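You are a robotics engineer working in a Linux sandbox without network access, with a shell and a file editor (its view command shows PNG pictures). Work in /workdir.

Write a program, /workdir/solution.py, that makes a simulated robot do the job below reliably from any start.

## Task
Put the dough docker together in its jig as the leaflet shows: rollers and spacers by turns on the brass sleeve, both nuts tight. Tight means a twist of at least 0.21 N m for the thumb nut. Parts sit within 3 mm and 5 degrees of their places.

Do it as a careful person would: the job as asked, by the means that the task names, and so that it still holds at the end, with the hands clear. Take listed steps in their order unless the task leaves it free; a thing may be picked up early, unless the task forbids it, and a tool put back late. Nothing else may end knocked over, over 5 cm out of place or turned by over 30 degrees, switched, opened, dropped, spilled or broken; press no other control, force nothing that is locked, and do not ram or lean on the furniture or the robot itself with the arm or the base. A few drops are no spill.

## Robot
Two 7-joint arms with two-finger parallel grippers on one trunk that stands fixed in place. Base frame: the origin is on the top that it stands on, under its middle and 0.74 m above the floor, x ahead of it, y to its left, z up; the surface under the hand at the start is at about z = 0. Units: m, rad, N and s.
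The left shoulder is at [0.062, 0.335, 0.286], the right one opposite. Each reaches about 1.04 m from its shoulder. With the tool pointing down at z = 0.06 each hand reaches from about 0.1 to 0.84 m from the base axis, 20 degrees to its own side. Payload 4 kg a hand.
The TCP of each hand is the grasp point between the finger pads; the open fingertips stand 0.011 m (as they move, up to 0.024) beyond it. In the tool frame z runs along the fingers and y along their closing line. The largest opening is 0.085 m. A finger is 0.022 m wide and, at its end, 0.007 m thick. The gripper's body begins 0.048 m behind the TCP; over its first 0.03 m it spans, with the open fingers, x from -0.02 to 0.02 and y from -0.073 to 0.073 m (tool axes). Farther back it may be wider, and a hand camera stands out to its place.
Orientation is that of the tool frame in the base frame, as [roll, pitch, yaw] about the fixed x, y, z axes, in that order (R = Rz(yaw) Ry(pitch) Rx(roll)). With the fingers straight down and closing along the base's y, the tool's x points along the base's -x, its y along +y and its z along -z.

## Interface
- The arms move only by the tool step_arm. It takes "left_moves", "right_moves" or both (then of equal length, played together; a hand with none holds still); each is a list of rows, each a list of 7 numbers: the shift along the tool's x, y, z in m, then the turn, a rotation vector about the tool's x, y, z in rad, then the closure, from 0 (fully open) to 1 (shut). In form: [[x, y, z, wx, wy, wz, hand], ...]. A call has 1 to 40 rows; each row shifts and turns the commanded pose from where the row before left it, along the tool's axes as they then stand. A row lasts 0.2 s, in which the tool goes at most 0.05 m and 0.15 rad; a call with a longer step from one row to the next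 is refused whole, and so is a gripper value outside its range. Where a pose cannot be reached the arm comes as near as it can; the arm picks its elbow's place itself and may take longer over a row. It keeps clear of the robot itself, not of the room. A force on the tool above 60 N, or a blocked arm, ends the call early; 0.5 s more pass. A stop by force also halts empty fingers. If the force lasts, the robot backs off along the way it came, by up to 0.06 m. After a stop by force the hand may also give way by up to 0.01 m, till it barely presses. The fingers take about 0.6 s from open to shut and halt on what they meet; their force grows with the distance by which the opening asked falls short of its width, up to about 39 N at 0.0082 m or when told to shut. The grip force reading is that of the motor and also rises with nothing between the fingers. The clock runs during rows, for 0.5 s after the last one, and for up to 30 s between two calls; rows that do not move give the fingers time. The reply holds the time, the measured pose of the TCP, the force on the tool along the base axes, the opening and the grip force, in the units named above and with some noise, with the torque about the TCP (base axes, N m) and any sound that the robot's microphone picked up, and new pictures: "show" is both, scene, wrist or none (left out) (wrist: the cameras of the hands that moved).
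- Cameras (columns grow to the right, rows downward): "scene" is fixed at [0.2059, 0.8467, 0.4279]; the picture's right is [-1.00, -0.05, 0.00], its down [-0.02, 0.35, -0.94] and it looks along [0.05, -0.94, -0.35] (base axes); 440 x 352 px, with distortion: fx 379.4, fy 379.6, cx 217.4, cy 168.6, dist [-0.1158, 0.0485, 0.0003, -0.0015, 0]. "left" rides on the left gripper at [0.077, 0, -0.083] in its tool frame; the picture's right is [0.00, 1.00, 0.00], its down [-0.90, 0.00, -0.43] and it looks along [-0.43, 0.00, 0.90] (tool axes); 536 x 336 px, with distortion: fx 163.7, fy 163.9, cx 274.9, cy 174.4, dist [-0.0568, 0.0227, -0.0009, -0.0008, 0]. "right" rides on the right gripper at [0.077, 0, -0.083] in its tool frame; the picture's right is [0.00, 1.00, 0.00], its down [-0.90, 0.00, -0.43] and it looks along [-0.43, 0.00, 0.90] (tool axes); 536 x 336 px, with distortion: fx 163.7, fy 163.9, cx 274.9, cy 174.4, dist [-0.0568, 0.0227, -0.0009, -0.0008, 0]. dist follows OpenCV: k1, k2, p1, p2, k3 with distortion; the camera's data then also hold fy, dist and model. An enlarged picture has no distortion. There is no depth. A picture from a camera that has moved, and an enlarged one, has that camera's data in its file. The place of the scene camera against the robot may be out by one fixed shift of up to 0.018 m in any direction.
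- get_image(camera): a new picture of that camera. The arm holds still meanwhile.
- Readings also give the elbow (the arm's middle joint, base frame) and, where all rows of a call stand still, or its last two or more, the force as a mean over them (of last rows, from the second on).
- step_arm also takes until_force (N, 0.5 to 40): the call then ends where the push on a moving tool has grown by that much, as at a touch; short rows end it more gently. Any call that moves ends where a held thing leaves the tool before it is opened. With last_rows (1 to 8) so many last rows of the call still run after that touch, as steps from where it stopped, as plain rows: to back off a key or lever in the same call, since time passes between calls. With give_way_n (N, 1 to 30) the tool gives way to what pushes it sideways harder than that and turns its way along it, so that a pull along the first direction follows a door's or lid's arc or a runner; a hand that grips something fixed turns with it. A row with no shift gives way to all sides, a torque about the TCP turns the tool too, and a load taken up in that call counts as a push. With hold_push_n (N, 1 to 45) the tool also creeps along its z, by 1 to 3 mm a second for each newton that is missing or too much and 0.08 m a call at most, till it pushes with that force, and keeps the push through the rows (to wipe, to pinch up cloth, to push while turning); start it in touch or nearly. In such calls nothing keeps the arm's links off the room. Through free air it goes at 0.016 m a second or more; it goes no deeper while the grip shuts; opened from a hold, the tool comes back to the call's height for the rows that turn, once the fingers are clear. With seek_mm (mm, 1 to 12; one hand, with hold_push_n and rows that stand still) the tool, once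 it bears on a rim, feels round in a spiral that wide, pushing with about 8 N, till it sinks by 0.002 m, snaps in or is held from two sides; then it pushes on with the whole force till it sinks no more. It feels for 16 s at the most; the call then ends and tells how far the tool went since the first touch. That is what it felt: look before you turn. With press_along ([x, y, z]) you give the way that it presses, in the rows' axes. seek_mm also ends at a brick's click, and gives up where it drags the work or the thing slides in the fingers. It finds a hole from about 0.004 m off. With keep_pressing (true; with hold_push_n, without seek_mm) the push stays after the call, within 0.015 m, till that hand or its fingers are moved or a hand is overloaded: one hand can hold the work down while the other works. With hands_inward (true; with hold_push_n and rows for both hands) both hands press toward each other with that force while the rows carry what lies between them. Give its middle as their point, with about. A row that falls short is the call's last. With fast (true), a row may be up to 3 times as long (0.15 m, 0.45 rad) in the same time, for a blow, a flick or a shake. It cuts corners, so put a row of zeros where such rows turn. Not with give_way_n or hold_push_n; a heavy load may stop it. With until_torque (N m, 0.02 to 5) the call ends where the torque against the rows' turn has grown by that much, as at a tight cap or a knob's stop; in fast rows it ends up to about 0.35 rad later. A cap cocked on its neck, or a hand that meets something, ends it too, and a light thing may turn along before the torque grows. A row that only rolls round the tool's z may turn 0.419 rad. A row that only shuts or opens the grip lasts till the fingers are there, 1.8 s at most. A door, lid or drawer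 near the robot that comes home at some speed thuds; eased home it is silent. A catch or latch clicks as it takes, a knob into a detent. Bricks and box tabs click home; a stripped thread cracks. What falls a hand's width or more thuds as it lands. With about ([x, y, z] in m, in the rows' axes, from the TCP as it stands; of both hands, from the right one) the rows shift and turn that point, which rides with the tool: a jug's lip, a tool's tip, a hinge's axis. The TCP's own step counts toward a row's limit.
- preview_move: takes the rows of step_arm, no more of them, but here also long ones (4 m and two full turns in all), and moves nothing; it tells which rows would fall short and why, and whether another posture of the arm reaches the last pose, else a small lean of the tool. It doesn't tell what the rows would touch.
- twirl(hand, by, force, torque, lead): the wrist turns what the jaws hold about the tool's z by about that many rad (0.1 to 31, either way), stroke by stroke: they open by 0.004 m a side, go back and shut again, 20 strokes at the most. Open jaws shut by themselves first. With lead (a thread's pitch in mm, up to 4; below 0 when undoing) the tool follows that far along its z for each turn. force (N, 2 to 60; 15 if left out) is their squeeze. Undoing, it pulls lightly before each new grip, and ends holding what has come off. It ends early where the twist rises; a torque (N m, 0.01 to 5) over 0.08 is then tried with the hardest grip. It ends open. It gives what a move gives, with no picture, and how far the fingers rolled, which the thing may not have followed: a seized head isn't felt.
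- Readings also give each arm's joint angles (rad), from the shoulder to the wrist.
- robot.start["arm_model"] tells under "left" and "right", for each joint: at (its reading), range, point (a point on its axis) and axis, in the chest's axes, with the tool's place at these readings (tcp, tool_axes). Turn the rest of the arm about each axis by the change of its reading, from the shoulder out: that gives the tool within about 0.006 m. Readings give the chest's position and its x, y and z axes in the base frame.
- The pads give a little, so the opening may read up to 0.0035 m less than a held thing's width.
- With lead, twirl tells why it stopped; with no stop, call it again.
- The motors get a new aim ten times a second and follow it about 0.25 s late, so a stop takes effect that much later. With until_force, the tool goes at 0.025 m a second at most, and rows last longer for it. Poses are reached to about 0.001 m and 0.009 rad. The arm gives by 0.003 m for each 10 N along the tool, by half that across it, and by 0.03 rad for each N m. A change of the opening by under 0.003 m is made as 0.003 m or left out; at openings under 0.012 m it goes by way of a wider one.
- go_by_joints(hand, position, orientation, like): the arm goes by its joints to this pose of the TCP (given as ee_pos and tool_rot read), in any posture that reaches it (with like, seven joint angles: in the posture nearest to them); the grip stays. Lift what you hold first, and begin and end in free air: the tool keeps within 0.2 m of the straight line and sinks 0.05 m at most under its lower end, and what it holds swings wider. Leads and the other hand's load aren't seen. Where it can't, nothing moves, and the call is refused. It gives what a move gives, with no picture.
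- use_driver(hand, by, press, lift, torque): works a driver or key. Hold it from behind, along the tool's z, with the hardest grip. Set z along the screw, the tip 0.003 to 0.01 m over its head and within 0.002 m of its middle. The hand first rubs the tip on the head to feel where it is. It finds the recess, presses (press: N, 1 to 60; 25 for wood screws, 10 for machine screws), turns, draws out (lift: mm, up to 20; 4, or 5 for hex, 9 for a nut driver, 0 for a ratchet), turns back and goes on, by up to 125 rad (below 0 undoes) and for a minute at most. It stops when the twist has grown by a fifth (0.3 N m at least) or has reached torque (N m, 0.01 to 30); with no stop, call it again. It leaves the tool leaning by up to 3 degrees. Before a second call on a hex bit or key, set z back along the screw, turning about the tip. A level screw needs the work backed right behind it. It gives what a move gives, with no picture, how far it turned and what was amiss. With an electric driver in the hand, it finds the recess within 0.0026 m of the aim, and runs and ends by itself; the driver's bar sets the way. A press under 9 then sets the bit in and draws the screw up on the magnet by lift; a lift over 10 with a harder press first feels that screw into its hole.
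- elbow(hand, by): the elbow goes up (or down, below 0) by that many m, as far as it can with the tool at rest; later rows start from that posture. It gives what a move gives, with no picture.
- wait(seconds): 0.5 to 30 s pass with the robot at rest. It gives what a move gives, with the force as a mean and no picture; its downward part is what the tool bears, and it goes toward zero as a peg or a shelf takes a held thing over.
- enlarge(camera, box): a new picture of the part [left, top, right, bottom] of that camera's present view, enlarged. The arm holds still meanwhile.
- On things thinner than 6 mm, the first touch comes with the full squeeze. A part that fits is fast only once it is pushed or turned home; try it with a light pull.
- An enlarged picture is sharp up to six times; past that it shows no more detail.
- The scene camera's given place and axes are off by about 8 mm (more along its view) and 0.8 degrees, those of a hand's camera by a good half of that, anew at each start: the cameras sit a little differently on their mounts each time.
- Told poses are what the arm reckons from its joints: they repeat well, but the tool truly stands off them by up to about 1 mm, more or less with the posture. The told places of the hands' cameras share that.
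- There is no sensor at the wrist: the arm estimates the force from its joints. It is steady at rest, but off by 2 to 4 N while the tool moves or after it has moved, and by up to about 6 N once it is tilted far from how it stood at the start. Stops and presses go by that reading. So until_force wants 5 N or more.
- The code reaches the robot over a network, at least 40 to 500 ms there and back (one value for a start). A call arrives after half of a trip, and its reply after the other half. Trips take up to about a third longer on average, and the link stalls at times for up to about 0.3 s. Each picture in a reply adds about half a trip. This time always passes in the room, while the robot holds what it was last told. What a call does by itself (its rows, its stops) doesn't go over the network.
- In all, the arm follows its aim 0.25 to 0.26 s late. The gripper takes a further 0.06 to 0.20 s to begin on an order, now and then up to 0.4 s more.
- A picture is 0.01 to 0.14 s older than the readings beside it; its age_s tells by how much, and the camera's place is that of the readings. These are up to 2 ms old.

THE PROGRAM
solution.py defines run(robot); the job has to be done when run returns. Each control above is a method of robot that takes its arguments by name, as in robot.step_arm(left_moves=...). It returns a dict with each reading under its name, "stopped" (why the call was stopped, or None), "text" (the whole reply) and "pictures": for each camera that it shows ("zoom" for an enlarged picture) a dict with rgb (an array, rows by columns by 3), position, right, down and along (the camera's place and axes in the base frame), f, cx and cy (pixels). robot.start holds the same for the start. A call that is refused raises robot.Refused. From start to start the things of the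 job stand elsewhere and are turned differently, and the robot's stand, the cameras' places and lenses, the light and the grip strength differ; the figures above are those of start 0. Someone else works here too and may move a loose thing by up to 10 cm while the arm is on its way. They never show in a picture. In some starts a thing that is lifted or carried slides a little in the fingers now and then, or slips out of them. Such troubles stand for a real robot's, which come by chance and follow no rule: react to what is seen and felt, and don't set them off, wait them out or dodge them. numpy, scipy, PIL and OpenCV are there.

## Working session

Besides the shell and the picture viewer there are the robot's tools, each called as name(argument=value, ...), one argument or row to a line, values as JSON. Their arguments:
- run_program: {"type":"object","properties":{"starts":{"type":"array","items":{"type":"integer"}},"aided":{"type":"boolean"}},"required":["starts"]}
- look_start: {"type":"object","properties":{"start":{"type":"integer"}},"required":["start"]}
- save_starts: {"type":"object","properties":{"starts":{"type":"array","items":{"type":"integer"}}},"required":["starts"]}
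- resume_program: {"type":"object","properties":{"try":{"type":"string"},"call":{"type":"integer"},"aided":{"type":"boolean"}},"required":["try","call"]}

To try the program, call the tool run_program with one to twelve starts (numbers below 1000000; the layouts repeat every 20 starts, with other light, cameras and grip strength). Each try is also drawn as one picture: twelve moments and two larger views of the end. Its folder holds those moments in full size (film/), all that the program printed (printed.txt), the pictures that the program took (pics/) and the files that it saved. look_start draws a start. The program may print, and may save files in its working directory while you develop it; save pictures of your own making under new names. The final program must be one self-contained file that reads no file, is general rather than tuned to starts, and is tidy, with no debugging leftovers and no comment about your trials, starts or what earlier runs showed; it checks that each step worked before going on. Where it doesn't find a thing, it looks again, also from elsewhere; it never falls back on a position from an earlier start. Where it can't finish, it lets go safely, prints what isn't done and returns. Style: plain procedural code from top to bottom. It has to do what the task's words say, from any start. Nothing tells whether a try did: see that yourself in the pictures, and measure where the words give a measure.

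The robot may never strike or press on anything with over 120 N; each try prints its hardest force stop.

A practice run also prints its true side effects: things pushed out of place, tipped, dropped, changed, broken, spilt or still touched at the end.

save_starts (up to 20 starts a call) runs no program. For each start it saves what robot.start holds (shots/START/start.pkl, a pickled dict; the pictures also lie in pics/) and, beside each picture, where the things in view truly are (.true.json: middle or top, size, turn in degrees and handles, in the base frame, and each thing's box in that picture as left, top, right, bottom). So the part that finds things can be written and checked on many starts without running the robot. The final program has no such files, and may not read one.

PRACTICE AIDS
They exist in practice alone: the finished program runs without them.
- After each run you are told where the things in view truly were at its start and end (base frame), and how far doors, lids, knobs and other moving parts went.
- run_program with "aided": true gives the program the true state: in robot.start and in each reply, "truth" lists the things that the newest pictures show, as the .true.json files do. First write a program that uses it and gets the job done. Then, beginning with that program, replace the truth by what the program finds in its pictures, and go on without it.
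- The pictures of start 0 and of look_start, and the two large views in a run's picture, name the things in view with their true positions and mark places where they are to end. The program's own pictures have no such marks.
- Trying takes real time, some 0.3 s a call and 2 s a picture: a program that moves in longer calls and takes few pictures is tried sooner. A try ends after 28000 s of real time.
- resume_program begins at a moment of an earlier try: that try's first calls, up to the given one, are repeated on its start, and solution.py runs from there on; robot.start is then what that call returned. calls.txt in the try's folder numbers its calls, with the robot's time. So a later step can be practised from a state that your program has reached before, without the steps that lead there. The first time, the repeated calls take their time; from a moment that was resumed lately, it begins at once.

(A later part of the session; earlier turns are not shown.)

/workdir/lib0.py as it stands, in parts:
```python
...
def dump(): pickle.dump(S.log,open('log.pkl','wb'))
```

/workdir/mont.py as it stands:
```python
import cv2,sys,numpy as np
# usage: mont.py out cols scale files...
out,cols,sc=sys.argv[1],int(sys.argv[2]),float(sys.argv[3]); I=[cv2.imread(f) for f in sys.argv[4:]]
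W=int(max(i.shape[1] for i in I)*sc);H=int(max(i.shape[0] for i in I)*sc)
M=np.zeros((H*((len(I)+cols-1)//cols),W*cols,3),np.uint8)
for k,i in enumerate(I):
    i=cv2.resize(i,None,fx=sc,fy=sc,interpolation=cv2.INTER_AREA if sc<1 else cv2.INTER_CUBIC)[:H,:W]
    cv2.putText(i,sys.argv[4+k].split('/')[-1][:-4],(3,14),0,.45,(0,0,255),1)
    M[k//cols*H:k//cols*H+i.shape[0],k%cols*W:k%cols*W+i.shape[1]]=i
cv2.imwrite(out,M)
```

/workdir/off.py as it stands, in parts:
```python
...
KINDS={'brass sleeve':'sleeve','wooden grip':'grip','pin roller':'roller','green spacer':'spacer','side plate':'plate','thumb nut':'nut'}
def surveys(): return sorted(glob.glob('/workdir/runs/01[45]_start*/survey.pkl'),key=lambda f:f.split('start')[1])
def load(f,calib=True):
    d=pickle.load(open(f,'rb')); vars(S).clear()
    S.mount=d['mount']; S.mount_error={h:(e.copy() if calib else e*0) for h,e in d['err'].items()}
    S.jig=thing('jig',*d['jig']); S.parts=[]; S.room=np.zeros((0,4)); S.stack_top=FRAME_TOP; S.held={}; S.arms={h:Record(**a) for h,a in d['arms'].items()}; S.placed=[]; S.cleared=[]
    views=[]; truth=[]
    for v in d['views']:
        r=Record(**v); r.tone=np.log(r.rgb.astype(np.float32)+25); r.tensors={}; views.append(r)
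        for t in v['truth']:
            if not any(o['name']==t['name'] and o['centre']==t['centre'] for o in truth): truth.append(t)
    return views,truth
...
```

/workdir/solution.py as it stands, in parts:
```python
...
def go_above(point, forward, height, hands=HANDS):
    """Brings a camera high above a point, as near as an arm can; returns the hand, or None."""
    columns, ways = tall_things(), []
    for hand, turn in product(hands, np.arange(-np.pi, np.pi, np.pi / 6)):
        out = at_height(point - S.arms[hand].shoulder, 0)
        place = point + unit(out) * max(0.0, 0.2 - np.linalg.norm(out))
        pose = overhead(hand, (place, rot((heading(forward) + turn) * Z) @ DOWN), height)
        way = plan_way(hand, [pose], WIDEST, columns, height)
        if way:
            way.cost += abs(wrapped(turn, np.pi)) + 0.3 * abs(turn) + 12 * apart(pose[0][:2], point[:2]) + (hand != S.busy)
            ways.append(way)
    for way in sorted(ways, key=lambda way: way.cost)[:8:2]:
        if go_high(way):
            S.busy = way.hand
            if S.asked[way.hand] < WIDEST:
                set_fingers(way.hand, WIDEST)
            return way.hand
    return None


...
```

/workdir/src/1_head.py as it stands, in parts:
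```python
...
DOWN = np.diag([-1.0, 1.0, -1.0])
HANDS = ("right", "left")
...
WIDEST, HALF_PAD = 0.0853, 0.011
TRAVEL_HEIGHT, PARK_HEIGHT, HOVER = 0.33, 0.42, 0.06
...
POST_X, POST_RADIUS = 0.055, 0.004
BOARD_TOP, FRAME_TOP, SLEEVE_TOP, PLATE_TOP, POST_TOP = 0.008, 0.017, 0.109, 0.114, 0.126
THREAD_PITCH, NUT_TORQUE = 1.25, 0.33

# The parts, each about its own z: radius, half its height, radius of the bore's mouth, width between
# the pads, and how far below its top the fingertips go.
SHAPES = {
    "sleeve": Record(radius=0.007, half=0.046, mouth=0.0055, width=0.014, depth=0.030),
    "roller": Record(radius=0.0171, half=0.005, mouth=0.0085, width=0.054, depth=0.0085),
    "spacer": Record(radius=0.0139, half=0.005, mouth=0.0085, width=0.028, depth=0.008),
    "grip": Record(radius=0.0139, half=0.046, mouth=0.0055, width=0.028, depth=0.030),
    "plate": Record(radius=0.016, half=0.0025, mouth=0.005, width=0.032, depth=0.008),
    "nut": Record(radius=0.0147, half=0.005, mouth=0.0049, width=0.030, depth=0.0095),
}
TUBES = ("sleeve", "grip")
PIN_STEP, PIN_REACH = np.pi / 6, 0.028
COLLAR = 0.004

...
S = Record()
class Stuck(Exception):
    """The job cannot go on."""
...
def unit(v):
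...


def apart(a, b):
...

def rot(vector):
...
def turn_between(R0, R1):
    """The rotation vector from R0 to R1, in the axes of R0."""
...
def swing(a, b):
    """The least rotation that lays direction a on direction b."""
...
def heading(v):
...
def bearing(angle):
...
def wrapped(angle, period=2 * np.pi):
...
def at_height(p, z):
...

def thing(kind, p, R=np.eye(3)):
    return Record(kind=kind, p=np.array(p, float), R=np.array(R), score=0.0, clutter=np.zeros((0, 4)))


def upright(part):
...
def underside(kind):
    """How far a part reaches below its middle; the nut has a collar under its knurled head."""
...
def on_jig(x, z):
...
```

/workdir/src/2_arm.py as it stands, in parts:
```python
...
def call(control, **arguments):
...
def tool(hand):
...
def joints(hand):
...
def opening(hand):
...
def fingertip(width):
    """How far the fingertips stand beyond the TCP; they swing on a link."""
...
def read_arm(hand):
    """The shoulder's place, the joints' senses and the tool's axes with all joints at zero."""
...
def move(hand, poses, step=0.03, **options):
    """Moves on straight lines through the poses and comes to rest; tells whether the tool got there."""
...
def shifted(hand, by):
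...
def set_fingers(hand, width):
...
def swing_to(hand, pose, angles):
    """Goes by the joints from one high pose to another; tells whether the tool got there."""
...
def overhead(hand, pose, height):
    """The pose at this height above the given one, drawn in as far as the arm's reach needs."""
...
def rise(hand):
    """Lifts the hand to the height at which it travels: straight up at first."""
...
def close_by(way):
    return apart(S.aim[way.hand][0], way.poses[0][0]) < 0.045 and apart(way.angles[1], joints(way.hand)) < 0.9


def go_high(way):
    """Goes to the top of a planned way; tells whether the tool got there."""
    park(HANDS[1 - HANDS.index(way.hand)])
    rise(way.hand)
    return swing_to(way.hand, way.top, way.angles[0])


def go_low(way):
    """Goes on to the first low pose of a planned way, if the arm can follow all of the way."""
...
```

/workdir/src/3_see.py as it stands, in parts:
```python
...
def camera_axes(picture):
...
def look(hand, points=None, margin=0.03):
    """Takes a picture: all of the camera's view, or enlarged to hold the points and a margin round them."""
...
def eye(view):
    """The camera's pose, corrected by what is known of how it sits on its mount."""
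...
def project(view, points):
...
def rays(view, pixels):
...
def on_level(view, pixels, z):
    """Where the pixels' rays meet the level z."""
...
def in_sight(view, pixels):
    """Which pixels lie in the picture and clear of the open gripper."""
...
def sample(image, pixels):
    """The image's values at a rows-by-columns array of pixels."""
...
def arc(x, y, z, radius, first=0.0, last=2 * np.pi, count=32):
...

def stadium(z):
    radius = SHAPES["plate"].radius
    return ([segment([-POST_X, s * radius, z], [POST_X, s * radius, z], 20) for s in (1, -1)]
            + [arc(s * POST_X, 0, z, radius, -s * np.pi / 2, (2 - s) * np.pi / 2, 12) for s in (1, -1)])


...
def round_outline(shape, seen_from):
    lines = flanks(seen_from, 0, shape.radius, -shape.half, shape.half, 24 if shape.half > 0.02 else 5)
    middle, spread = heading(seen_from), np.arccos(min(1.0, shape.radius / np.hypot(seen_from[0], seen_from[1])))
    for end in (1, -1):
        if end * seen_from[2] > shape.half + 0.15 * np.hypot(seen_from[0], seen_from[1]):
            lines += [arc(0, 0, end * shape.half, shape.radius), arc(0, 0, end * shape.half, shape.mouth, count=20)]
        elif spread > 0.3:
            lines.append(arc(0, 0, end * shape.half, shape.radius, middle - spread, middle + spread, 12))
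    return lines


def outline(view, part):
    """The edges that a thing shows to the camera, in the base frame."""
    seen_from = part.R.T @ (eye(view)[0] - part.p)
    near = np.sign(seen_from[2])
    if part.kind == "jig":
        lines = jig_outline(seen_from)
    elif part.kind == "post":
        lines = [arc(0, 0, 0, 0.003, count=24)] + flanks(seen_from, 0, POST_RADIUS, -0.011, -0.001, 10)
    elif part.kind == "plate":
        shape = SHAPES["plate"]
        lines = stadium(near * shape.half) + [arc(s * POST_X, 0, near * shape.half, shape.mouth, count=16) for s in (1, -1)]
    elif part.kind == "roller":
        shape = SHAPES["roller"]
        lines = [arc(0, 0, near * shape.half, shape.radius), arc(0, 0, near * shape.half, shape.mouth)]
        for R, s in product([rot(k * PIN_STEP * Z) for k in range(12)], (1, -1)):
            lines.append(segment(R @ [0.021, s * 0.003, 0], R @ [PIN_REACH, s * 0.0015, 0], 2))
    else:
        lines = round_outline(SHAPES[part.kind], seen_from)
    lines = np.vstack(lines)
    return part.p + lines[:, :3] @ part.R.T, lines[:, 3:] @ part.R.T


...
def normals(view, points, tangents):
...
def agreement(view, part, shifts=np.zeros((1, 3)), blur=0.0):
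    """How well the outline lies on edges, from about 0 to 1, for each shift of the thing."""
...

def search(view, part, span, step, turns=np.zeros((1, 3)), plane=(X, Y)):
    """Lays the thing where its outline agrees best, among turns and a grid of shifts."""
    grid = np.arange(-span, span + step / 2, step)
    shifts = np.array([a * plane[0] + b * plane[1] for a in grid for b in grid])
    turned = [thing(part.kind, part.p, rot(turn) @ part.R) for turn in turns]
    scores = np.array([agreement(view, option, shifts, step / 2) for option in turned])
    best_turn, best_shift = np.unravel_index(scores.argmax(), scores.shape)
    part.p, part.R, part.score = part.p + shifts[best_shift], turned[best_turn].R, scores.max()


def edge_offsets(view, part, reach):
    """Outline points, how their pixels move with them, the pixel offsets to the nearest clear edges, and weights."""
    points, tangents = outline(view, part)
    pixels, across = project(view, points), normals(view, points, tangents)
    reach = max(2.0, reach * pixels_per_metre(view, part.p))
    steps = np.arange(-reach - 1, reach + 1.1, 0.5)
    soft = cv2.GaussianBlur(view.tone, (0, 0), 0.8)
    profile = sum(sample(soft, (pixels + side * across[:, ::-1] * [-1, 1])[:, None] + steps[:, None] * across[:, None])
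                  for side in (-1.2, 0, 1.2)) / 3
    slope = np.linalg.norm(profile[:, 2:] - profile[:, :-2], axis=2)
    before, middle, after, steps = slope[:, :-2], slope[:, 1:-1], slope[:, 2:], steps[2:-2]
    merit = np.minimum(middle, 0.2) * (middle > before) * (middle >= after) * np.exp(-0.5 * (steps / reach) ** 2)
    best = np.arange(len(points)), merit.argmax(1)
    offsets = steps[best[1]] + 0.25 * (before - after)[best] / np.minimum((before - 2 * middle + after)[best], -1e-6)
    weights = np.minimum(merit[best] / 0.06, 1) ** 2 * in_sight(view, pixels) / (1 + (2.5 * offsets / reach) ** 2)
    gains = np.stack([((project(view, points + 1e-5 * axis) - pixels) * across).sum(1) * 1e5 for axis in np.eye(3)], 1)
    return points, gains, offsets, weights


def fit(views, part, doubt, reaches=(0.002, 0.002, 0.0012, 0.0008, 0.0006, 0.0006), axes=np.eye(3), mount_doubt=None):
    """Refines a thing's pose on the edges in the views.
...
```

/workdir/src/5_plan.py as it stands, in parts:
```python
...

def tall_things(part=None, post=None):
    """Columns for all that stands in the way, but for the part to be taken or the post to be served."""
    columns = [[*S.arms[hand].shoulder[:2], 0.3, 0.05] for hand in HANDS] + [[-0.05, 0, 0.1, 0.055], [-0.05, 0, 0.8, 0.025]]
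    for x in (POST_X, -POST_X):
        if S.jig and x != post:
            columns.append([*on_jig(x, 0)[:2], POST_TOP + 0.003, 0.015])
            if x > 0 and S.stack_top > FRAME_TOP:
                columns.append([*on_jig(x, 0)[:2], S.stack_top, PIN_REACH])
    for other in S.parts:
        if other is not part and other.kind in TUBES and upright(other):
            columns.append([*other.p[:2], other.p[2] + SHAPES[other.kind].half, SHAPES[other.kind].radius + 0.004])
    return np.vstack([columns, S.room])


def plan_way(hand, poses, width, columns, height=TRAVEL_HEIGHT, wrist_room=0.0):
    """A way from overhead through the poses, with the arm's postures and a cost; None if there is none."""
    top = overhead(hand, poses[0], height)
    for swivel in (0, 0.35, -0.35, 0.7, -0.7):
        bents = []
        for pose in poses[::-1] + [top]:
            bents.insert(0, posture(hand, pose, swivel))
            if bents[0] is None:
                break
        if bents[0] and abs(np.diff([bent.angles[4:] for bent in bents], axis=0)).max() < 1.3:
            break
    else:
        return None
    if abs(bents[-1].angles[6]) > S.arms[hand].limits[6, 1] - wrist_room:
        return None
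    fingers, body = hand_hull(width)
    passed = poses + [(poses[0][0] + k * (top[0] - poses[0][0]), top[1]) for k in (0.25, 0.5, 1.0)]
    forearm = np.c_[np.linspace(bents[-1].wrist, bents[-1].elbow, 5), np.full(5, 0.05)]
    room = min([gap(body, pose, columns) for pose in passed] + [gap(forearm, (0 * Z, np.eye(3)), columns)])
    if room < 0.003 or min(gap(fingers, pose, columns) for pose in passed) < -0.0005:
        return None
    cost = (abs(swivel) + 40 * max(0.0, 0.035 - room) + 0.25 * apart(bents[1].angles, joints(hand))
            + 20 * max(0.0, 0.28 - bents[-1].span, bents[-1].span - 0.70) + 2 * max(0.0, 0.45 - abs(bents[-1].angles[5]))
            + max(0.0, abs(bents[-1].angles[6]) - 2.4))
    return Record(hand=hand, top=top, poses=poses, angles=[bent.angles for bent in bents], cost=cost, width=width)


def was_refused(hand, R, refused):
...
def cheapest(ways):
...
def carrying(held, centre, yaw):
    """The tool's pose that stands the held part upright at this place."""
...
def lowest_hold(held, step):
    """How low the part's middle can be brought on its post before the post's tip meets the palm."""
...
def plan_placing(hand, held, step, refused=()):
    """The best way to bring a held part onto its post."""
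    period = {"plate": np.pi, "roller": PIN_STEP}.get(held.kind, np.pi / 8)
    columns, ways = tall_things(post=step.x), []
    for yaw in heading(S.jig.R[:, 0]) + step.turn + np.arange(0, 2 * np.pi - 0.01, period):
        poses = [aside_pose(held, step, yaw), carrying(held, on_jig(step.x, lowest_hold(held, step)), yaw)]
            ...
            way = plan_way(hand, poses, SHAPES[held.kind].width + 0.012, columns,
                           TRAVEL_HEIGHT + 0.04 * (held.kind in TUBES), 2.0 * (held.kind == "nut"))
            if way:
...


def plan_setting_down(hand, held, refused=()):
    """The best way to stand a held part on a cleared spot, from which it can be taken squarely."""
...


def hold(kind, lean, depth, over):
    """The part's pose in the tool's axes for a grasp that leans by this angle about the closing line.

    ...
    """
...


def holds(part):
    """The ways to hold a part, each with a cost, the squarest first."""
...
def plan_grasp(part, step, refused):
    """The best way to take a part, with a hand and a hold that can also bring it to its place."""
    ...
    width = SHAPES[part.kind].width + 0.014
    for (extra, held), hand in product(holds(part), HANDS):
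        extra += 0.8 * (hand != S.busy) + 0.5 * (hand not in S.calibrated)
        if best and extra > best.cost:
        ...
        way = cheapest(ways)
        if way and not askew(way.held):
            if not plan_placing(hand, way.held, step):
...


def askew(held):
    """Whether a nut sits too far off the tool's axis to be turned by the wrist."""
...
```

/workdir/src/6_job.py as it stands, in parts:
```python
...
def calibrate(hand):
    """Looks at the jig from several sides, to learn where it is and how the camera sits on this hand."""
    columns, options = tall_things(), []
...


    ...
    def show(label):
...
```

```bash
cd /workdir && cat > src/4_find.py <<'E'
# ---------------------------------------------------------------- finding things

def colour_masks(view):
    """For each kind of thing, the pixels that have about its colour, judged against the wooden top's."""
    tone = cv2.GaussianBlur(np.log(view.rgb.astype(np.float32) + 8), (0, 0), 0.8)
    values = np.dstack([tone[..., 1], tone[..., 0] - tone[..., 1], tone[..., 2] - tone[..., 1]])
    woody = (values[..., 1] - values[..., 2] > 0.2) & (values[..., 1] > 0.03)
    if woody.mean() > 0.1:
        S.wood[view.hand] = np.median(values[woody], axis=0)
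    light, red, blue = np.moveaxis(values - S.wood[view.hand], -1, 0)
    grey, brass = (abs(red + 0.22) < 0.14) & (abs(blue - 0.35) < 0.2), blue < -0.22
    return {"wood": (abs(red) < 0.1) & (abs(blue) < 0.16), "board": (red < -0.36) & (blue > 0.5),
            "jig": grey & (light < -0.1), "plate": grey & (light > -0.1), "roller": grey & (light > 0.25),
            "spacer": (red < -0.42) & (blue < 0.3), "nut": brass | (light > 0.45) & (blue < 0.32),
            "grip": (light < -0.25) & (red > 0.03), "sleeve": brass | (light < -0.3) & (red > -0.35) & (blue < 0.3)}


def patches(view, mask, least, most):
    """The outlines, laid on the top, of the mask's patches whose area there lies between these bounds."""
    found = []
    for contour in cv2.findContours(mask.astype(np.uint8), cv2.RETR_LIST, cv2.CHAIN_APPROX_NONE)[0]:
        if len(contour) > 12 and cv2.contourArea(contour, True) < 0:
            pixels = cv2.convexHull(contour)[:, 0].astype(float)
            rim = on_level(view, pixels, 0.005)[:, :2].astype(np.float32)
            if least < cv2.contourArea(rim) < most and rays(view, pixels)[:, 2].max() < -0.4:
                found.append(Record(pixel=np.array(cv2.minAreaRect(contour)[0]), box=cv2.minAreaRect(rim)))
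    return found


def attitudes(kind):
    """The axes in which a thing may lie: those of it standing, and those of it leaning or fallen over."""
    period, count = {"jig": (np.pi, 36), "plate": (np.pi, 36), "roller": (PIN_STEP, 6)}.get(kind, (1.0, 1))
    tilts = {"jig": (), "plate": (), "roller": (0.3,), "sleeve": (np.pi / 2,), "grip": (np.pi / 2,)}.get(kind, (0.4, 0.8, 1.2, np.pi / 2))
    standing = [rot(k * period / count * Z) for k in range(count)]
    round_about = np.arange(0, np.pi, np.pi / 24) if kind in TUBES else np.arange(0, 2 * np.pi, np.pi / 6)
    return standing, [rot(tilt * bearing(angle)) @ R for tilt in tilts for angle in round_about for R in standing[::2]]


def resting_height(kind, R):
    """How high a thing's middle is above what it rests on."""
    if kind == "jig":
        return 0.0
    return underside(kind) * abs(R[2, 2]) + SHAPES[kind].radius * np.hypot(R[0, 2], R[1, 2])


def recognise(view, kind, pixel, span, step):
    """The thing of this kind that best explains the edges round a pixel, however it lies."""
    best = thing(kind, 0 * Z)
    support = PLATE_REST if kind == "plate" else 0.0 if kind == "jig" else BOARD_TOP / 2
    for choices, handicap in zip(attitudes(kind), (0.0, 0.05)):
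        options = [thing(kind, on_level(view, pixel, support + resting_height(kind, R)), R) for R in choices]
        for option in options:
            search(view, option, span, step)
        for option in sorted(options, key=lambda option: -option.score)[:2]:
            lean = 0.2 if handicap else 1e-6
            fit([view], option, [span, span, 0.004, lean, lean, 0.1], step * np.array([2, 1.5, 1, 0.7, 0.5]))
            if option.score > best.score + handicap:
                best = option
        if best.score > 0.75:
            break
    return best


def parts_in(view, kinds):
    """The parts of these kinds that a picture seems to show."""
    masks, found = colour_masks(view), []
    for kind in kinds:
        for patch in patches(view, masks[kind], *SHAPES[kind].patch):
            part = recognise(view, kind, patch.pixel, 0.014 if kind in TUBES else 0.006, 0.002)
            if part.score > 0.3:
                part.tint = tint(view, masks[kind], part)
                found.append(part)
    return found


def tint(view, mask, part):
    """The share of a part's pixels that lie in the mask."""
    cover = np.zeros(mask.shape, np.uint8)
    cv2.fillConvexPoly(cover, cv2.convexHull(np.round(project(view, outline(view, part)[0])).astype(np.int32)), 1)
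    return (mask & (cover > 0)).sum() / max(cover.sum(), 1)


def go_above(point, forward, height, hands=HANDS):
    """Brings a camera high above a point, as near as an arm can; returns the hand, or None."""
    columns, ways = tall_things(), []
    for hand, turn in product(hands, np.arange(-np.pi, np.pi, np.pi / 6)):
        out = at_height(point - S.arms[hand].shoulder, 0)
        place = point + unit(out) * max(0.0, 0.2 - np.linalg.norm(out))
        pose = overhead(hand, (place, rot((heading(forward) + turn) * Z) @ DOWN), height)
        way = plan_way(hand, [pose], WIDEST, columns, height)
        if way:
            way.cost += abs(wrapped(turn, np.pi)) + 0.3 * abs(turn) + 12 * apart(pose[0][:2], point[:2]) + (hand != S.busy)
            ways.append(way)
    for way in sorted(ways, key=lambda way: way.cost)[:8:2]:
        if go_high(way):
            S.busy = way.hand
            if S.asked[way.hand] < WIDEST:
                set_fingers(way.hand, WIDEST)
            return way.hand
    return None
E
python3 - <<'P'
t=open('/workdir/src/1_head.py').read()
old=t[t.index('# The parts, each'):t.index('TUBES =')]
new='''# The parts, each about its own z: radius, half its height, radius of the bore's mouth, width between
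# the pads, how far below its top the fingertips go, and the least and most area of its patch in a picture.
SHAPES = {
    "sleeve": Record(radius=0.007, half=0.046, mouth=0.0055, width=0.014, depth=0.030, patch=(1.2e-4, 4e-3)),
    "roller": Record(radius=0.0171, half=0.005, mouth=0.0085, width=0.054, depth=0.0085, patch=(7e-4, 4e-3)),
    "spacer": Record(radius=0.0139, half=0.005, mouth=0.0085, width=0.028, depth=0.008, patch=(1.8e-4, 1.4e-3)),
    "grip": Record(radius=0.0139, half=0.046, mouth=0.0055, width=0.028, depth=0.030, patch=(4e-4, 7e-3)),
    "plate": Record(radius=0.016, half=0.0025, mouth=0.005, width=0.032, depth=0.008, patch=(2.5e-3, 9e-3)),
    "nut": Record(radius=0.0147, half=0.005, mouth=0.0049, width=0.030, depth=0.0095, patch=(2e-4, 1.6e-3)),
}
'''
t=t.replace(old,new).replace("COLLAR = 0.004","COLLAR, PLATE_REST = 0.004, 0.018")
open('/workdir/src/1_head.py','w').write(t)
t=open('/workdir/off.py').read().replace("S.placed=[];","S.placed=[]; S.wood={};")
open('/workdir/off.py','w').write(t)
P
cat > det.py <<'E'
from off import *
import multiprocessing as mp
def one(fn):
    views,truth=load(fn); res=[]; t0=time.time()
    for i,v in enumerate(views):
        for p in parts_in(v,SHAPES):
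            d=min([apart(p.p,t['centre']) for t in truth if KINDS.get(t['name'])==p.kind]+[9])
            res.append((fn[5:].split('/')[-2][4:],i,v.tag,p.kind,p.p,p.R[2,2],p.score,p.tint,d))
    return res,[(KINDS[t['name']],t['centre']) for t in truth if t['name'] in KINDS],time.time()-t0
if __name__=='__main__':
    cv2.setNumThreads(1)
    out=mp.Pool(2).map(one,surveys()); pickle.dump(out,open('v/det.pkl','wb'))
    print([round(o[2]) for o in out])
    al=[r for o in out for r in o[0]]
    for k in SHAPES:
        for tag in ('tile','wide'):
            for name,sel in (('true',lambda d:d<0.015),('false',lambda d:d>=0.015)):
                a=np.array([(r[6],r[7],r[8]) for r in al if r[3]==k and (r[2]=='tile')==(tag=='tile') and sel(r[8])])
                if len(a): print(k,tag,name,len(a),'score',np.round(np.percentile(a[:,0],[0,10,50,90,100]),2),'tint',np.round(np.percentile(a[:,1],[0,10,50,90,100]),2))
    for res,tr,_ in out:
        for k,c in tr:
            s=sorted([round(r[6],2) for r in res if r[3]==k and apart(r[4],c)<0.015],reverse=True)
            if len(s)<3 or s[1]<0.55: print('weak',res[0][0],k,c,s)
E
export OMP_NUM_THREADS=1 OPENBLAS_NUM_THREADS=1; time python3 det.py
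```

```text
[60, 45, 52, 55, 47, 43, 43, 52, 45, 44]
sleeve tile true 21 score [0.7  0.76 0.89 0.92 0.94] tint [0.26 0.28 0.5  0.68 0.74]
sleeve tile false 614 score [0.3  0.32 0.38 0.5  0.8 ] tint [0.   0.05 0.18 0.44 1.  ]
sleeve wide true 56 score [0.47 0.52 0.62 0.74 0.77] tint [0.24 0.27 0.48 0.64 0.7 ]
sleeve wide false 1546 score [0.3  0.33 0.4  0.51 0.73] tint [0.   0.06 0.19 0.48 1.  ]
roller tile true 119 score [0.46 0.71 0.75 0.79 0.83] tint [0.42 0.5  0.54 0.57 0.66]
roller tile false 3 score [0.3  0.31 0.34 0.4  0.41] tint [0.44 0.45 0.46 0.55 0.58]
roller wide true 287 score [0.3  0.37 0.59 0.67 0.7 ] tint [0.19 0.38 0.47 0.57 0.76]
roller wide false 71 score [0.31 0.34 0.52 0.72 0.9 ] tint [0.06 0.24 0.44 0.6  0.82]
spacer tile true 84 score [0.63 0.82 0.9  0.92 0.94] tint [0.61 0.69 0.74 0.84 0.93]
spacer tile false 11 score [0.36 0.47 0.61 0.75 0.75] tint [0.18 0.22 0.37 0.54 0.65]
spacer wide true 228 score [0.48 0.74 0.83 0.88 0.91] tint [0.36 0.55 0.66 0.75 0.84]
spacer wide false 76 score [0.36 0.45 0.73 0.82 0.85] tint [0.17 0.27 0.45 0.62 0.76]
grip tile true 20 score [0.38 0.59 0.8  0.89 0.93] tint [0.41 0.5  0.71 0.92 0.96]
grip tile false 65 score [0.31 0.33 0.38 0.5  0.58] tint [0.   0.08 0.15 0.29 0.61]
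grip wide true 61 score [0.37 0.56 0.72 0.82 0.87] tint [0.28 0.47 0.69 0.92 0.98]
grip wide false 255 score [0.3  0.33 0.42 0.53 0.71] tint [0.01 0.1  0.17 0.35 0.92]
plate tile true 31 score [0.56 0.64 0.91 0.94 0.95] tint [0.75 0.88 0.94 0.97 0.98]
plate tile false 46 score [0.31 0.33 0.56 0.67 0.75] tint [0.12 0.63 0.86 0.93 0.95]
plate wide true 60 score [0.64 0.7  0.79 0.85 0.89] tint [0.72 0.86 0.94 1.   1.  ]
plate wide false 83 score [0.3  0.35 0.59 0.65 0.68] tint [0.17 0.44 0.8  0.96 0.99]
nut tile true 51 score [0.43 0.62 0.84 0.89 0.93] tint [0.61 0.68 0.8  0.95 0.99]
nut tile false 216 score [0.3  0.34 0.47 0.62 0.68] tint [0.1  0.24 0.37 0.65 0.79]
nut wide true 123 score [0.48 0.64 0.74 0.82 0.89] tint [0.29 0.47 0.68 0.92 0.99]
nut wide false 728 score [0.3  0.35 0.48 0.7  0.78] tint [0.   0.23 0.43 0.63 0.91]
weak start44 roller [-0.062, -0.076, 0.005] [0.35, 0.33]
real	4m42.536s
user	8m1.870s
sys	0m0.291s
```

```bash
cd /workdir
cd runs/010_start1 && python3 ../../mont.py ../../v/a.png 3 0.75 hand_0444.0.png post_0444.0.png hand_0578.0.png post_0578.0.png hand_0516.3.png hand_0343.7.png
```

```text
(no output)
```

View /workdir/v/a.png

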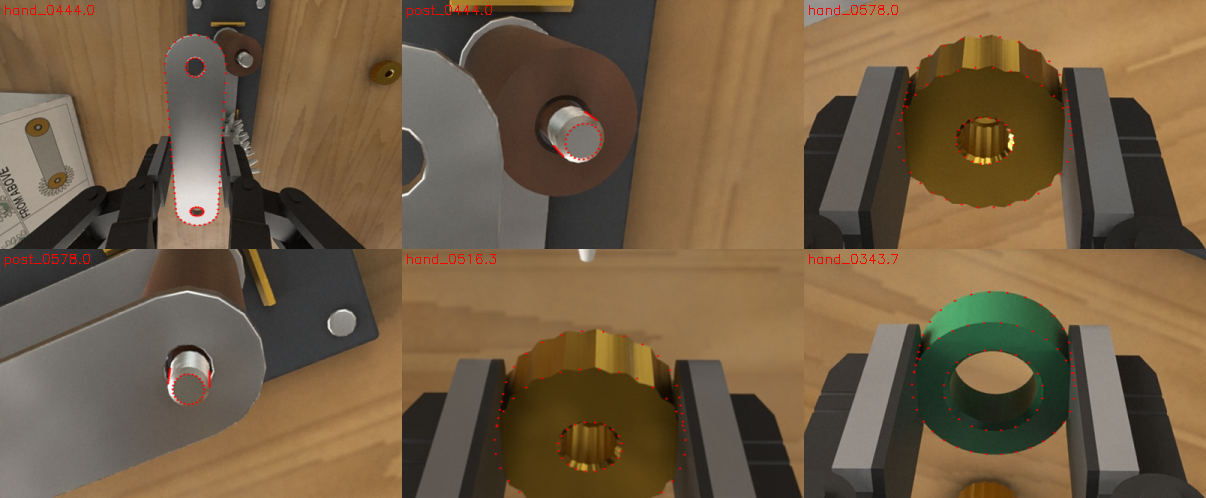

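```bash
cd /workdir && cat > mouth.py <<'E'
from off import *
import json,re
S.mount_error={'right':np.array([3.68,-.58,-.49,.43,-.62,-.36])/[1e3,1e3,1e3,57.3,57.3,57.3]}
calls=[l.split() for l in open('runs/010_start1/calls.txt')]
for l in open('runs/010_start1/printed.txt'):
    m=re.match(r'([\d.]+) examine right (roller|spacer|nut|grip|sleeve) \[([^\]]*)\]',l)
    if not m: continue
    n=[c[0] for c in calls if c[3]=='enlarge' and float(c[1])>=float(m[1])][0]
    f=glob.glob(f'runs/010_start1/pics/{int(n):03d}_*.png')[0]; j=json.load(open(f[:-4]+'.json')); rgb=cv2.imread(f)[:,:,::-1]
    v=Record(hand='right',p=np.array(j['position']),R=camera_axes(j),f=j['f'],c=np.array([j['cx'],j['cy']])-.5,rgb=rgb,tone=np.log(rgb.astype(np.float32)+25),tensors={},holding=False)
    p=np.array(m[3].split(),float); k=m[2]; sh=SHAPES[k]; out=[]
    for dr,dz in ((0,0),(-.0005,-.0005),(-.001,-.001),(-.001,0)):
        best=0
        for dx,dy in product(np.arange(-6,7,2)*1e-4,repeat=2):
            a=arc(p[0]+dx,p[1]+dy,p[2]+sh.half+dz,sh.mouth+dr); px=project(v,a[:,:3]); nn=normals(v,a[:,:3],a[:,3:])
            soft=cv2.GaussianBlur(v.tone,(0,0),.8) if best==0 else soft
            g=np.minimum(np.linalg.norm(sample(soft,(px+nn)[None])-sample(soft,(px-nn)[None]),axis=2),.4).mean()
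            if g>best: best,at=g,(dx,dy)
        out.append((round(float(best),2),np.round(np.array(at)*1e3,1).tolist()))
    print(k,out)
E
python3 mouth.py
```

```text
Traceback (most recent call last):
  File "/workdir/mouth.py", line 9, in <module>
    f=glob.glob(f'runs/010_start1/pics/{int(n):03d}_*.png')[0]; j=json.load(open(f[:-4]+'.json')); rgb=cv2.imread(f)[:,:,::-1]
      ~~~~~~~~~~~~~~~~~~~~~~~~~~~~~~~~~~~~~~~~~~~~~~~~~~~~~^^^
IndexError: list index out of range
```

```bash
cd /workdir && ls runs/010_start1/pics | head -24 | tr '\n' ' '; ls runs/010_start1/pics | wc -l; grep enlarge runs/010_start1/calls.txt | head -12 | tr '\n' ';'; f=$(ls runs/010_start1/pics/*.json | sed -n 12p); cat $f | tr -d ' \n' | cut -c1-500
```

```text
000_left.json 000_left.png 000_right.json 000_right.png 000_scene.json 000_scene.png 005_right.json 005_right.png 008_right.json 008_right.png 014_zoom.json 014_zoom.png 020_zoom.json 020_zoom.png 026_zoom.json 026_zoom.png 032_zoom.json 032_zoom.png 038_zoom.json 038_zoom.png 053_zoom.json 053_zoom.png 054_zoom.json 054_zoom.png 112
11 19.9 s enlarge;16 28.9 s enlarge;21 35.2 s enlarge;26 43.8 s enlarge;31 50.7 s enlarge;43 67.9 s enlarge;44 68.3 s enlarge;53 85.1 s enlarge;65 102.7 s enlarge;66 103.2 s enlarge;75 118.9 s enlarge;87 134.7 s enlarge;{"position":[0.4112,-0.0549,0.3133],"right":[0.0,-1.0,-0.0056],"down":[-0.9029,-0.0024,0.43],"along":[-0.43,0.0051,-0.9029],"f":960.4,"cx":263.8,"cy":333.9,"age_s":0.024}
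```

```bash
cd /workdir && python3 - <<'P'
t=open('mouth.py').read()
t=t.replace("n=[c[0] for c in calls if c[3]=='enlarge' and float(c[1])>=float(m[1])][0]","n=len([c for c in calls if c[3]=='enlarge' and float(c[1])<float(m[1])])")
t=t.replace("glob.glob(f'runs/010_start1/pics/{int(n):03d}_*.png')[0]","sorted(glob.glob('runs/010_start1/pics/*_zoom.png'))[n]")
open('mouth.py','w').write(t)
P
python3 mouth.py
```

```text
sleeve [(0.24, [-0.6, -0.6]), (0.33, [0.2, 0.6]), (0.4, [-0.2, 0.2]), (0.4, [0.2, -0.4])]
roller [(0.2, [-0.2, 0.0]), (0.27, [0.2, 0.6]), (0.4, [0.0, -0.2]), (0.4, [0.4, 0.0])]
spacer [(0.22, [0.0, 0.0]), (0.27, [-0.2, -0.6]), (0.38, [0.0, 0.0]), (0.38, [0.2, -0.2])]
roller [(0.19, [-0.2, 0.2]), (0.28, [0.2, 0.6]), (0.4, [0.0, -0.2]), (0.4, [0.4, -0.6])]
spacer [(0.24, [0.0, 0.0]), (0.28, [0.6, -0.4]), (0.39, [0.0, 0.0]), (0.39, [-0.2, -0.4])]
roller [(0.19, [-0.2, 0.0]), (0.28, [0.4, 0.4]), (0.4, [0.0, -0.2]), (0.4, [0.4, -0.4])]
spacer [(0.2, [0.0, 0.0]), (0.22, [0.4, -0.4]), (0.4, [0.0, 0.0]), (0.39, [0.6, 0.6])]
roller [(0.19, [0.0, 0.0]), (0.24, [0.6, -0.4]), (0.4, [0.0, 0.0]), (0.4, [0.4, 0.4])]
spacer [(0.22, [0.0, 0.0]), (0.24, [-0.2, 0.6]), (0.39, [0.0, 0.0]), (0.38, [0.4, 0.4])]
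roller [(0.18, [0.0, 0.0]), (0.24, [-0.2, 0.6]), (0.4, [-0.2, 0.0]), (0.4, [0.4, 0.6])]
grip [(0.27, [0.0, 0.0]), (0.31, [0.4, 0.2]), (0.4, [-0.2, -0.2]), (0.4, [0.4, -0.2])]
nut [(0.29, [0.2, 0.0]), (0.4, [-0.2, 0.0]), (0.37, [0.0, 0.2]), (0.37, [-0.4, 0.0])]
```

```bash
cd /workdir && python3 - <<'P'
t=open('src/1_head.py').read()
old=t[t.index('# The parts, each'):t.index('TUBES =')]
new='''# The parts, each about its own z: radius, half its height, radius of the bore, width between the pads,
# how far below its top the fingertips go, and the least and most area of its patch in a picture.
SHAPES = {
    "sleeve": Record(radius=0.007, half=0.046, bore=0.0045, width=0.014, depth=0.030, patch=(1.2e-4, 4e-3)),
    "roller": Record(radius=0.0171, half=0.005, bore=0.0075, width=0.054, depth=0.0085, patch=(7e-4, 4e-3)),
    "spacer": Record(radius=0.0139, half=0.005, bore=0.0075, width=0.028, depth=0.008, patch=(1.8e-4, 1.4e-3)),
    "grip": Record(radius=0.0139, half=0.046, bore=0.0045, width=0.028, depth=0.030, patch=(4e-4, 7e-3)),
    "plate": Record(radius=0.016, half=0.0025, bore=0.0045, width=0.032, depth=0.008, patch=(2.5e-3, 9e-3)),
    "nut": Record(radius=0.0145, half=0.005, bore=0.0042, width=0.030, depth=0.0095, patch=(2e-4, 1.6e-3)),
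}
'''
t=t.replace(old,new).replace("COLLAR, PLATE_REST = 0.004, 0.018","CHAMFER, COLLAR, PLATE_REST = 0.001, 0.004, 0.018")
t=t.replace("THREAD_PITCH, NUT_TORQUE = 1.25, 0.33","THREAD_PITCH_MM, SNUG, TIGHT, TOO_TIGHT = 1.25, 0.33, 0.27, 0.55")
t=t.replace('''def thing(kind''','''def grid(step, *reaches):
    """Shifts a step apart that go either way along each of these vectors, as far as it is long."""
    counts = [round(np.linalg.norm(reach) / step) for reach in reaches]
    return np.array(list(product(*[np.linspace(-1, 1, 2 * count + 1) for count in counts]))) @ np.array(reaches)


def thing(kind''')
open('src/1_head.py','w').write(t)

t=open('src/3_see.py').read()
t=t.replace('''def stadium(z):''','''def hole(shape, x, end):
    """The bore's edge under its chamfer, and the chamfer's fainter rim, at one end of a part."""
    return [arc(x, 0, end * (shape.half - CHAMFER), shape.bore, count=24), arc(x, 0, end * shape.half, shape.bore + CHAMFER, count=8)]


def stadium(z):''')
t=t.replace("lines += [arc(0, 0, end * shape.half, shape.radius), arc(0, 0, end * shape.half, shape.mouth, count=20)]","lines += [arc(0, 0, end * shape.half, shape.radius)] + hole(shape, 0, end)")
t=t.replace("lines = stadium(near * shape.half) + [arc(s * POST_X, 0, near * shape.half, shape.mouth, count=16) for s in (1, -1)]","lines = stadium(near * shape.half) + hole(shape, POST_X, near) + hole(shape, -POST_X, near)")
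t=t.replace("lines = [arc(0, 0, near * shape.half, shape.radius), arc(0, 0, near * shape.half, shape.mouth)]","lines = [arc(0, 0, near * shape.half, shape.radius)] + hole(shape, 0, near)")
old=t[t.index('def search('):t.index('def edge_offsets')]
new='''def search(view, part, step, reaches, turns=np.zeros((1, 3))):
    """Lays the thing where its outline agrees best, among turns and a grid of shifts."""
    shifts = grid(step, *reaches)
    turned = [thing(part.kind, part.p, rot(turn) @ part.R) for turn in turns]
    scores = np.array([agreement(view, option, shifts, step / 2) for option in turned])
    best_turn, best_shift = np.unravel_index(scores.argmax(), scores.shape)
    part.p, part.R, part.score = part.p + shifts[best_shift], turned[best_turn].R, scores.max()


'''
t=t.replace(old,new)
open('src/3_see.py','w').write(t)

t=open('src/2_arm.py').read()
t=t.replace('''    return apart(S.aim[way.hand][0], way.poses[0][0]) < 0.045 and apart(way.angles[1], joints(way.hand)) < 0.9
''','''    """Whether the tool is low and near enough to go straight to the first pose of a planned way."""
    off = S.aim[way.hand][0] - way.poses[0][0]
    return np.hypot(off[0], off[1]) < 0.045 and -0.045 < off[2] < 0.07 and apart(way.angles[1], joints(way.hand)) < 0.9
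''')
t=t.replace('''    rise(way.hand)
    return swing_to(way.hand, way.top, way.angles[0])
''','''    S.busy, S.jig = way.hand, S.calibrated.get(way.hand, S.jig)
    rise(way.hand)
    there = apart(S.aim[way.hand][0], way.top[0]) < 0.02 and apart(way.angles[0], joints(way.hand)) < 0.15
    return there or swing_to(way.hand, way.top, way.angles[0])
''')
t+='''

def go(plan):
    """Goes to the first low pose of the best open way that plan gives; returns that way, or None."""
    refused = []
    while len(refused) < 6:
        way = plan(refused)
        if way is None or (close_by(way) and way.hand == S.busy or go_high(way)) and go_low(way):
            return way
        if lost(way.hand):
            break
        refused.append(way)
    return None


def lost(hand):
    """Whether what the hand should hold has left its fingers."""
    return hand in S.held and abs(opening(hand) - SHAPES[S.held[hand].kind].width + 0.001) > 0.0055
'''
open('src/2_arm.py','w').write(t)

t=open('src/5_plan.py').read()
t=t.replace('''def plan_way(hand, poses, width, columns, height=TRAVEL_HEIGHT, wrist_room=0.0):
    """A way from overhead through the poses, with the arm's postures and a cost; None if there is none."""
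''','''def plan_way(hand, poses, width, columns, height=TRAVEL_HEIGHT, wrist_room=0.0):
    """A way from overhead through the poses, with the arm's postures and a cost; None if there is none."""
    columns = columns[np.hypot(*(columns[:, :2] - poses[0][0][:2]).T) < 0.45]
''')
t=t.replace('''TRAVEL_HEIGHT + 0.04 * (held.kind in TUBES), 2.0 * (held.kind == "nut"))''','''TRAVEL_HEIGHT + 0.04 * (held.kind in TUBES))''')
old=t[t.index('def plan_setting_down'):t.index('def hold(')]
new='''def plan_over_post(hand, x, heights, refused=(), wrist_room=0.0):
    """The best way for an empty hand to point straight down at a post, through these heights."""
    columns = tall_things(post=x)
    turns = [rot(yaw * Z) @ DOWN for yaw in heading(-tool(hand)[1][:, 0]) + np.arange(0, 2 * np.pi, np.pi / 8)]
    return cheapest(plan_way(hand, [(on_jig(x, z), R) for z in heights], 0.05, columns, wrist_room=wrist_room)
                    for R in turns if not was_refused(hand, R, refused))


def plan_setting_down(hand, held, refused=()):
    """The best way to stand a held part on a bare spot of the top, from which it can be taken squarely."""
    columns, ways = tall_things(), []
    spots = [spot for spot in S.bare if apart(spot, S.jig.p) > 0.15 and all(apart(part.p[:2], spot[:2]) > 0.08 for part in S.parts)]
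    for spot in sorted(spots, key=lambda spot: apart(spot, S.jig.p))[:30:2]:
        centre = spot + (underside(held.kind) + 0.0005) * Z
        square = cheapest(plan_way(hand, [(centre + 0.02 * Z, rot(yaw * Z) @ DOWN)], 0.045, columns) for yaw in (0, 2, 4))
        for yaw in np.arange(0, 2 * np.pi, np.pi / 4) if square else ():
            p, R = carrying(held, centre, yaw)
            way = not was_refused(hand, R, refused) and plan_way(hand, [(p + HOVER * Z, R), (p, R)], 0.045, columns)
            if way:
                way.cost += square.cost
                way.centre, way.yaw = centre, yaw
                ways.append(way)
    return cheapest(ways)


'''
t=t.replace(old,new)
t=t.replace('''product(holds(part), HANDS):
        extra += 0.8 * (hand != S.busy) + 0.5 * (hand not in S.calibrated)''','''product(holds(part), S.calibrated):
        extra += 0.8 * (hand != S.busy)''')
old=t[t.index('        if way and not askew(way.held):'):]
new='''        if way and (best is None or way.cost < best.cost) and plan_placing(hand, way.held, step):
            best = way
    return best
'''
t=t.replace(old,new)
open('src/5_plan.py','w').write(t)
P
cat > src/4_find.py <<'E'
# ---------------------------------------------------------------- recognising things

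def colour_masks(view):
    """For each kind of thing, the pixels that have about its colour, judged against the wooden top's."""
    tone = cv2.GaussianBlur(np.log(view.rgb.astype(np.float32) + 8), (0, 0), 0.8)
    values = np.dstack([tone[..., 1], tone[..., 0] - tone[..., 1], tone[..., 2] - tone[..., 1]])
    woody = (values[..., 1] - values[..., 2] > 0.2) & (values[..., 1] > 0.03)
    if woody.mean() > 0.3 or view.hand not in S.wood:
        S.wood[view.hand] = np.median(values[woody], axis=0)
    light, red, blue = np.moveaxis(values - S.wood[view.hand], -1, 0)
    grey, brass = (abs(red + 0.22) < 0.14) & (abs(blue - 0.35) < 0.2), blue < -0.22
    masks = {"board": (red < -0.36) & (blue > 0.5), "jig": grey & (light < -0.1), "plate": grey & (light > -0.1),
             "roller": grey & (light > 0.25), "spacer": (red < -0.42) & (blue < 0.3),
             "nut": brass | (light > 0.45) & (blue < 0.32), "grip": (light < -0.25) & (red > 0.03),
             "sleeve": brass | (light < -0.3) & (red > -0.35) & (blue < 0.3)}
    masks["wood"] = (abs(red) < 0.1) & (abs(blue) < 0.16) & (light > -0.45) & ~masks["grip"]
    masks["empty"] = masks["wood"] | masks["board"]
    return masks


def within(view, mask, points):
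    """Which of the points show in the mask."""
    pixels = project(view, points)
    columns, rows = np.clip(np.round(pixels), 0, np.array(mask.shape[::-1]) - 1).astype(int).T
    return in_sight(view, pixels) & (mask[rows, columns] > 0)


def cover(view, part):
    """The mask of the pixels that a part takes up."""
    corners = np.round(np.clip(project(view, outline(view, part)[0]), -9999, 9999)).astype(np.int32)
    return cv2.fillConvexPoly(np.zeros(view.rgb.shape[:2], np.uint8), cv2.convexHull(corners), 1) > 0


def tint(view, mask, part):
    """The share of a part's pixels that lie in the mask."""
    covered = cover(view, part)
    return (mask & covered).sum() / max(covered.sum(), 1)


def patches(view, mask, least, most):
    """The middle pixels of the mask's patches whose area on the top lies between these bounds."""
    found = []
    for contour in cv2.findContours(mask.astype(np.uint8), cv2.RETR_LIST, cv2.CHAIN_APPROX_NONE)[0]:
        if len(contour) > 12 and cv2.contourArea(contour, True) < 0:
            rim = cv2.convexHull(contour)[:, 0].astype(float)
            area = cv2.contourArea(on_level(view, rim, 0.005)[:, :2].astype(np.float32))
            if least < area < most and rays(view, rim)[:, 2].max() < -0.4:
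                found.append(np.array(cv2.minAreaRect(contour)[0]))
    return found


def attitudes(kind):
    """The axes in which a thing may lie: those of it standing, and those of it leaning or fallen over."""
    period, count = {"jig": (np.pi, 36), "plate": (np.pi, 36), "roller": (PIN_STEP, 6)}.get(kind, (1.0, 1))
    standing = [rot(k * period / count * Z) for k in range(count)]
    if kind in TUBES:
        return standing, [rot(np.pi / 2 * bearing(angle)) for angle in np.arange(0, np.pi, np.pi / 24)]
    tilts = {"jig": (), "plate": (), "roller": (0.3,)}.get(kind, (0.4, 0.8, 1.2, np.pi / 2))
    return standing, [rot(tilt * bearing(angle)) @ R for tilt in tilts for angle in np.arange(12) * np.pi / 6 for R in standing[::2]]


def resting_height(kind, R):
    """How high a part's middle is above what it rests on."""
    return underside(kind) * abs(R[2, 2]) + SHAPES[kind].radius * np.hypot(R[0, 2], R[1, 2])


def recognise(view, kind, pixel, span, step, height=None):
    """The thing of this kind that best explains the edges round a pixel, however it lies."""
    best = thing(kind, 0 * Z)
    for choices, handicap in zip(attitudes(kind), (0.0, 0.04)):
        support = PLATE_REST if kind == "plate" else BOARD_TOP / 2
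        options = [thing(kind, on_level(view, pixel, support + resting_height(kind, R) if height is None else height), R)
                   for R in choices]
        for option in options:
            search(view, option, step, [span * X, span * Y])
        for option in sorted(options, key=lambda option: -option.score)[:3]:
            lean = 0.2 if handicap else 1e-6
            fit([view], option, [span, span, 0.006, lean, lean, 0.1], step * np.array([2, 1.5, 1, 0.7, 0.5]))
            if option.score > best.score + handicap:
                best = option
        if best.score > 0.75:
            break
    return best


def out_of_question(view, kind, pixel):
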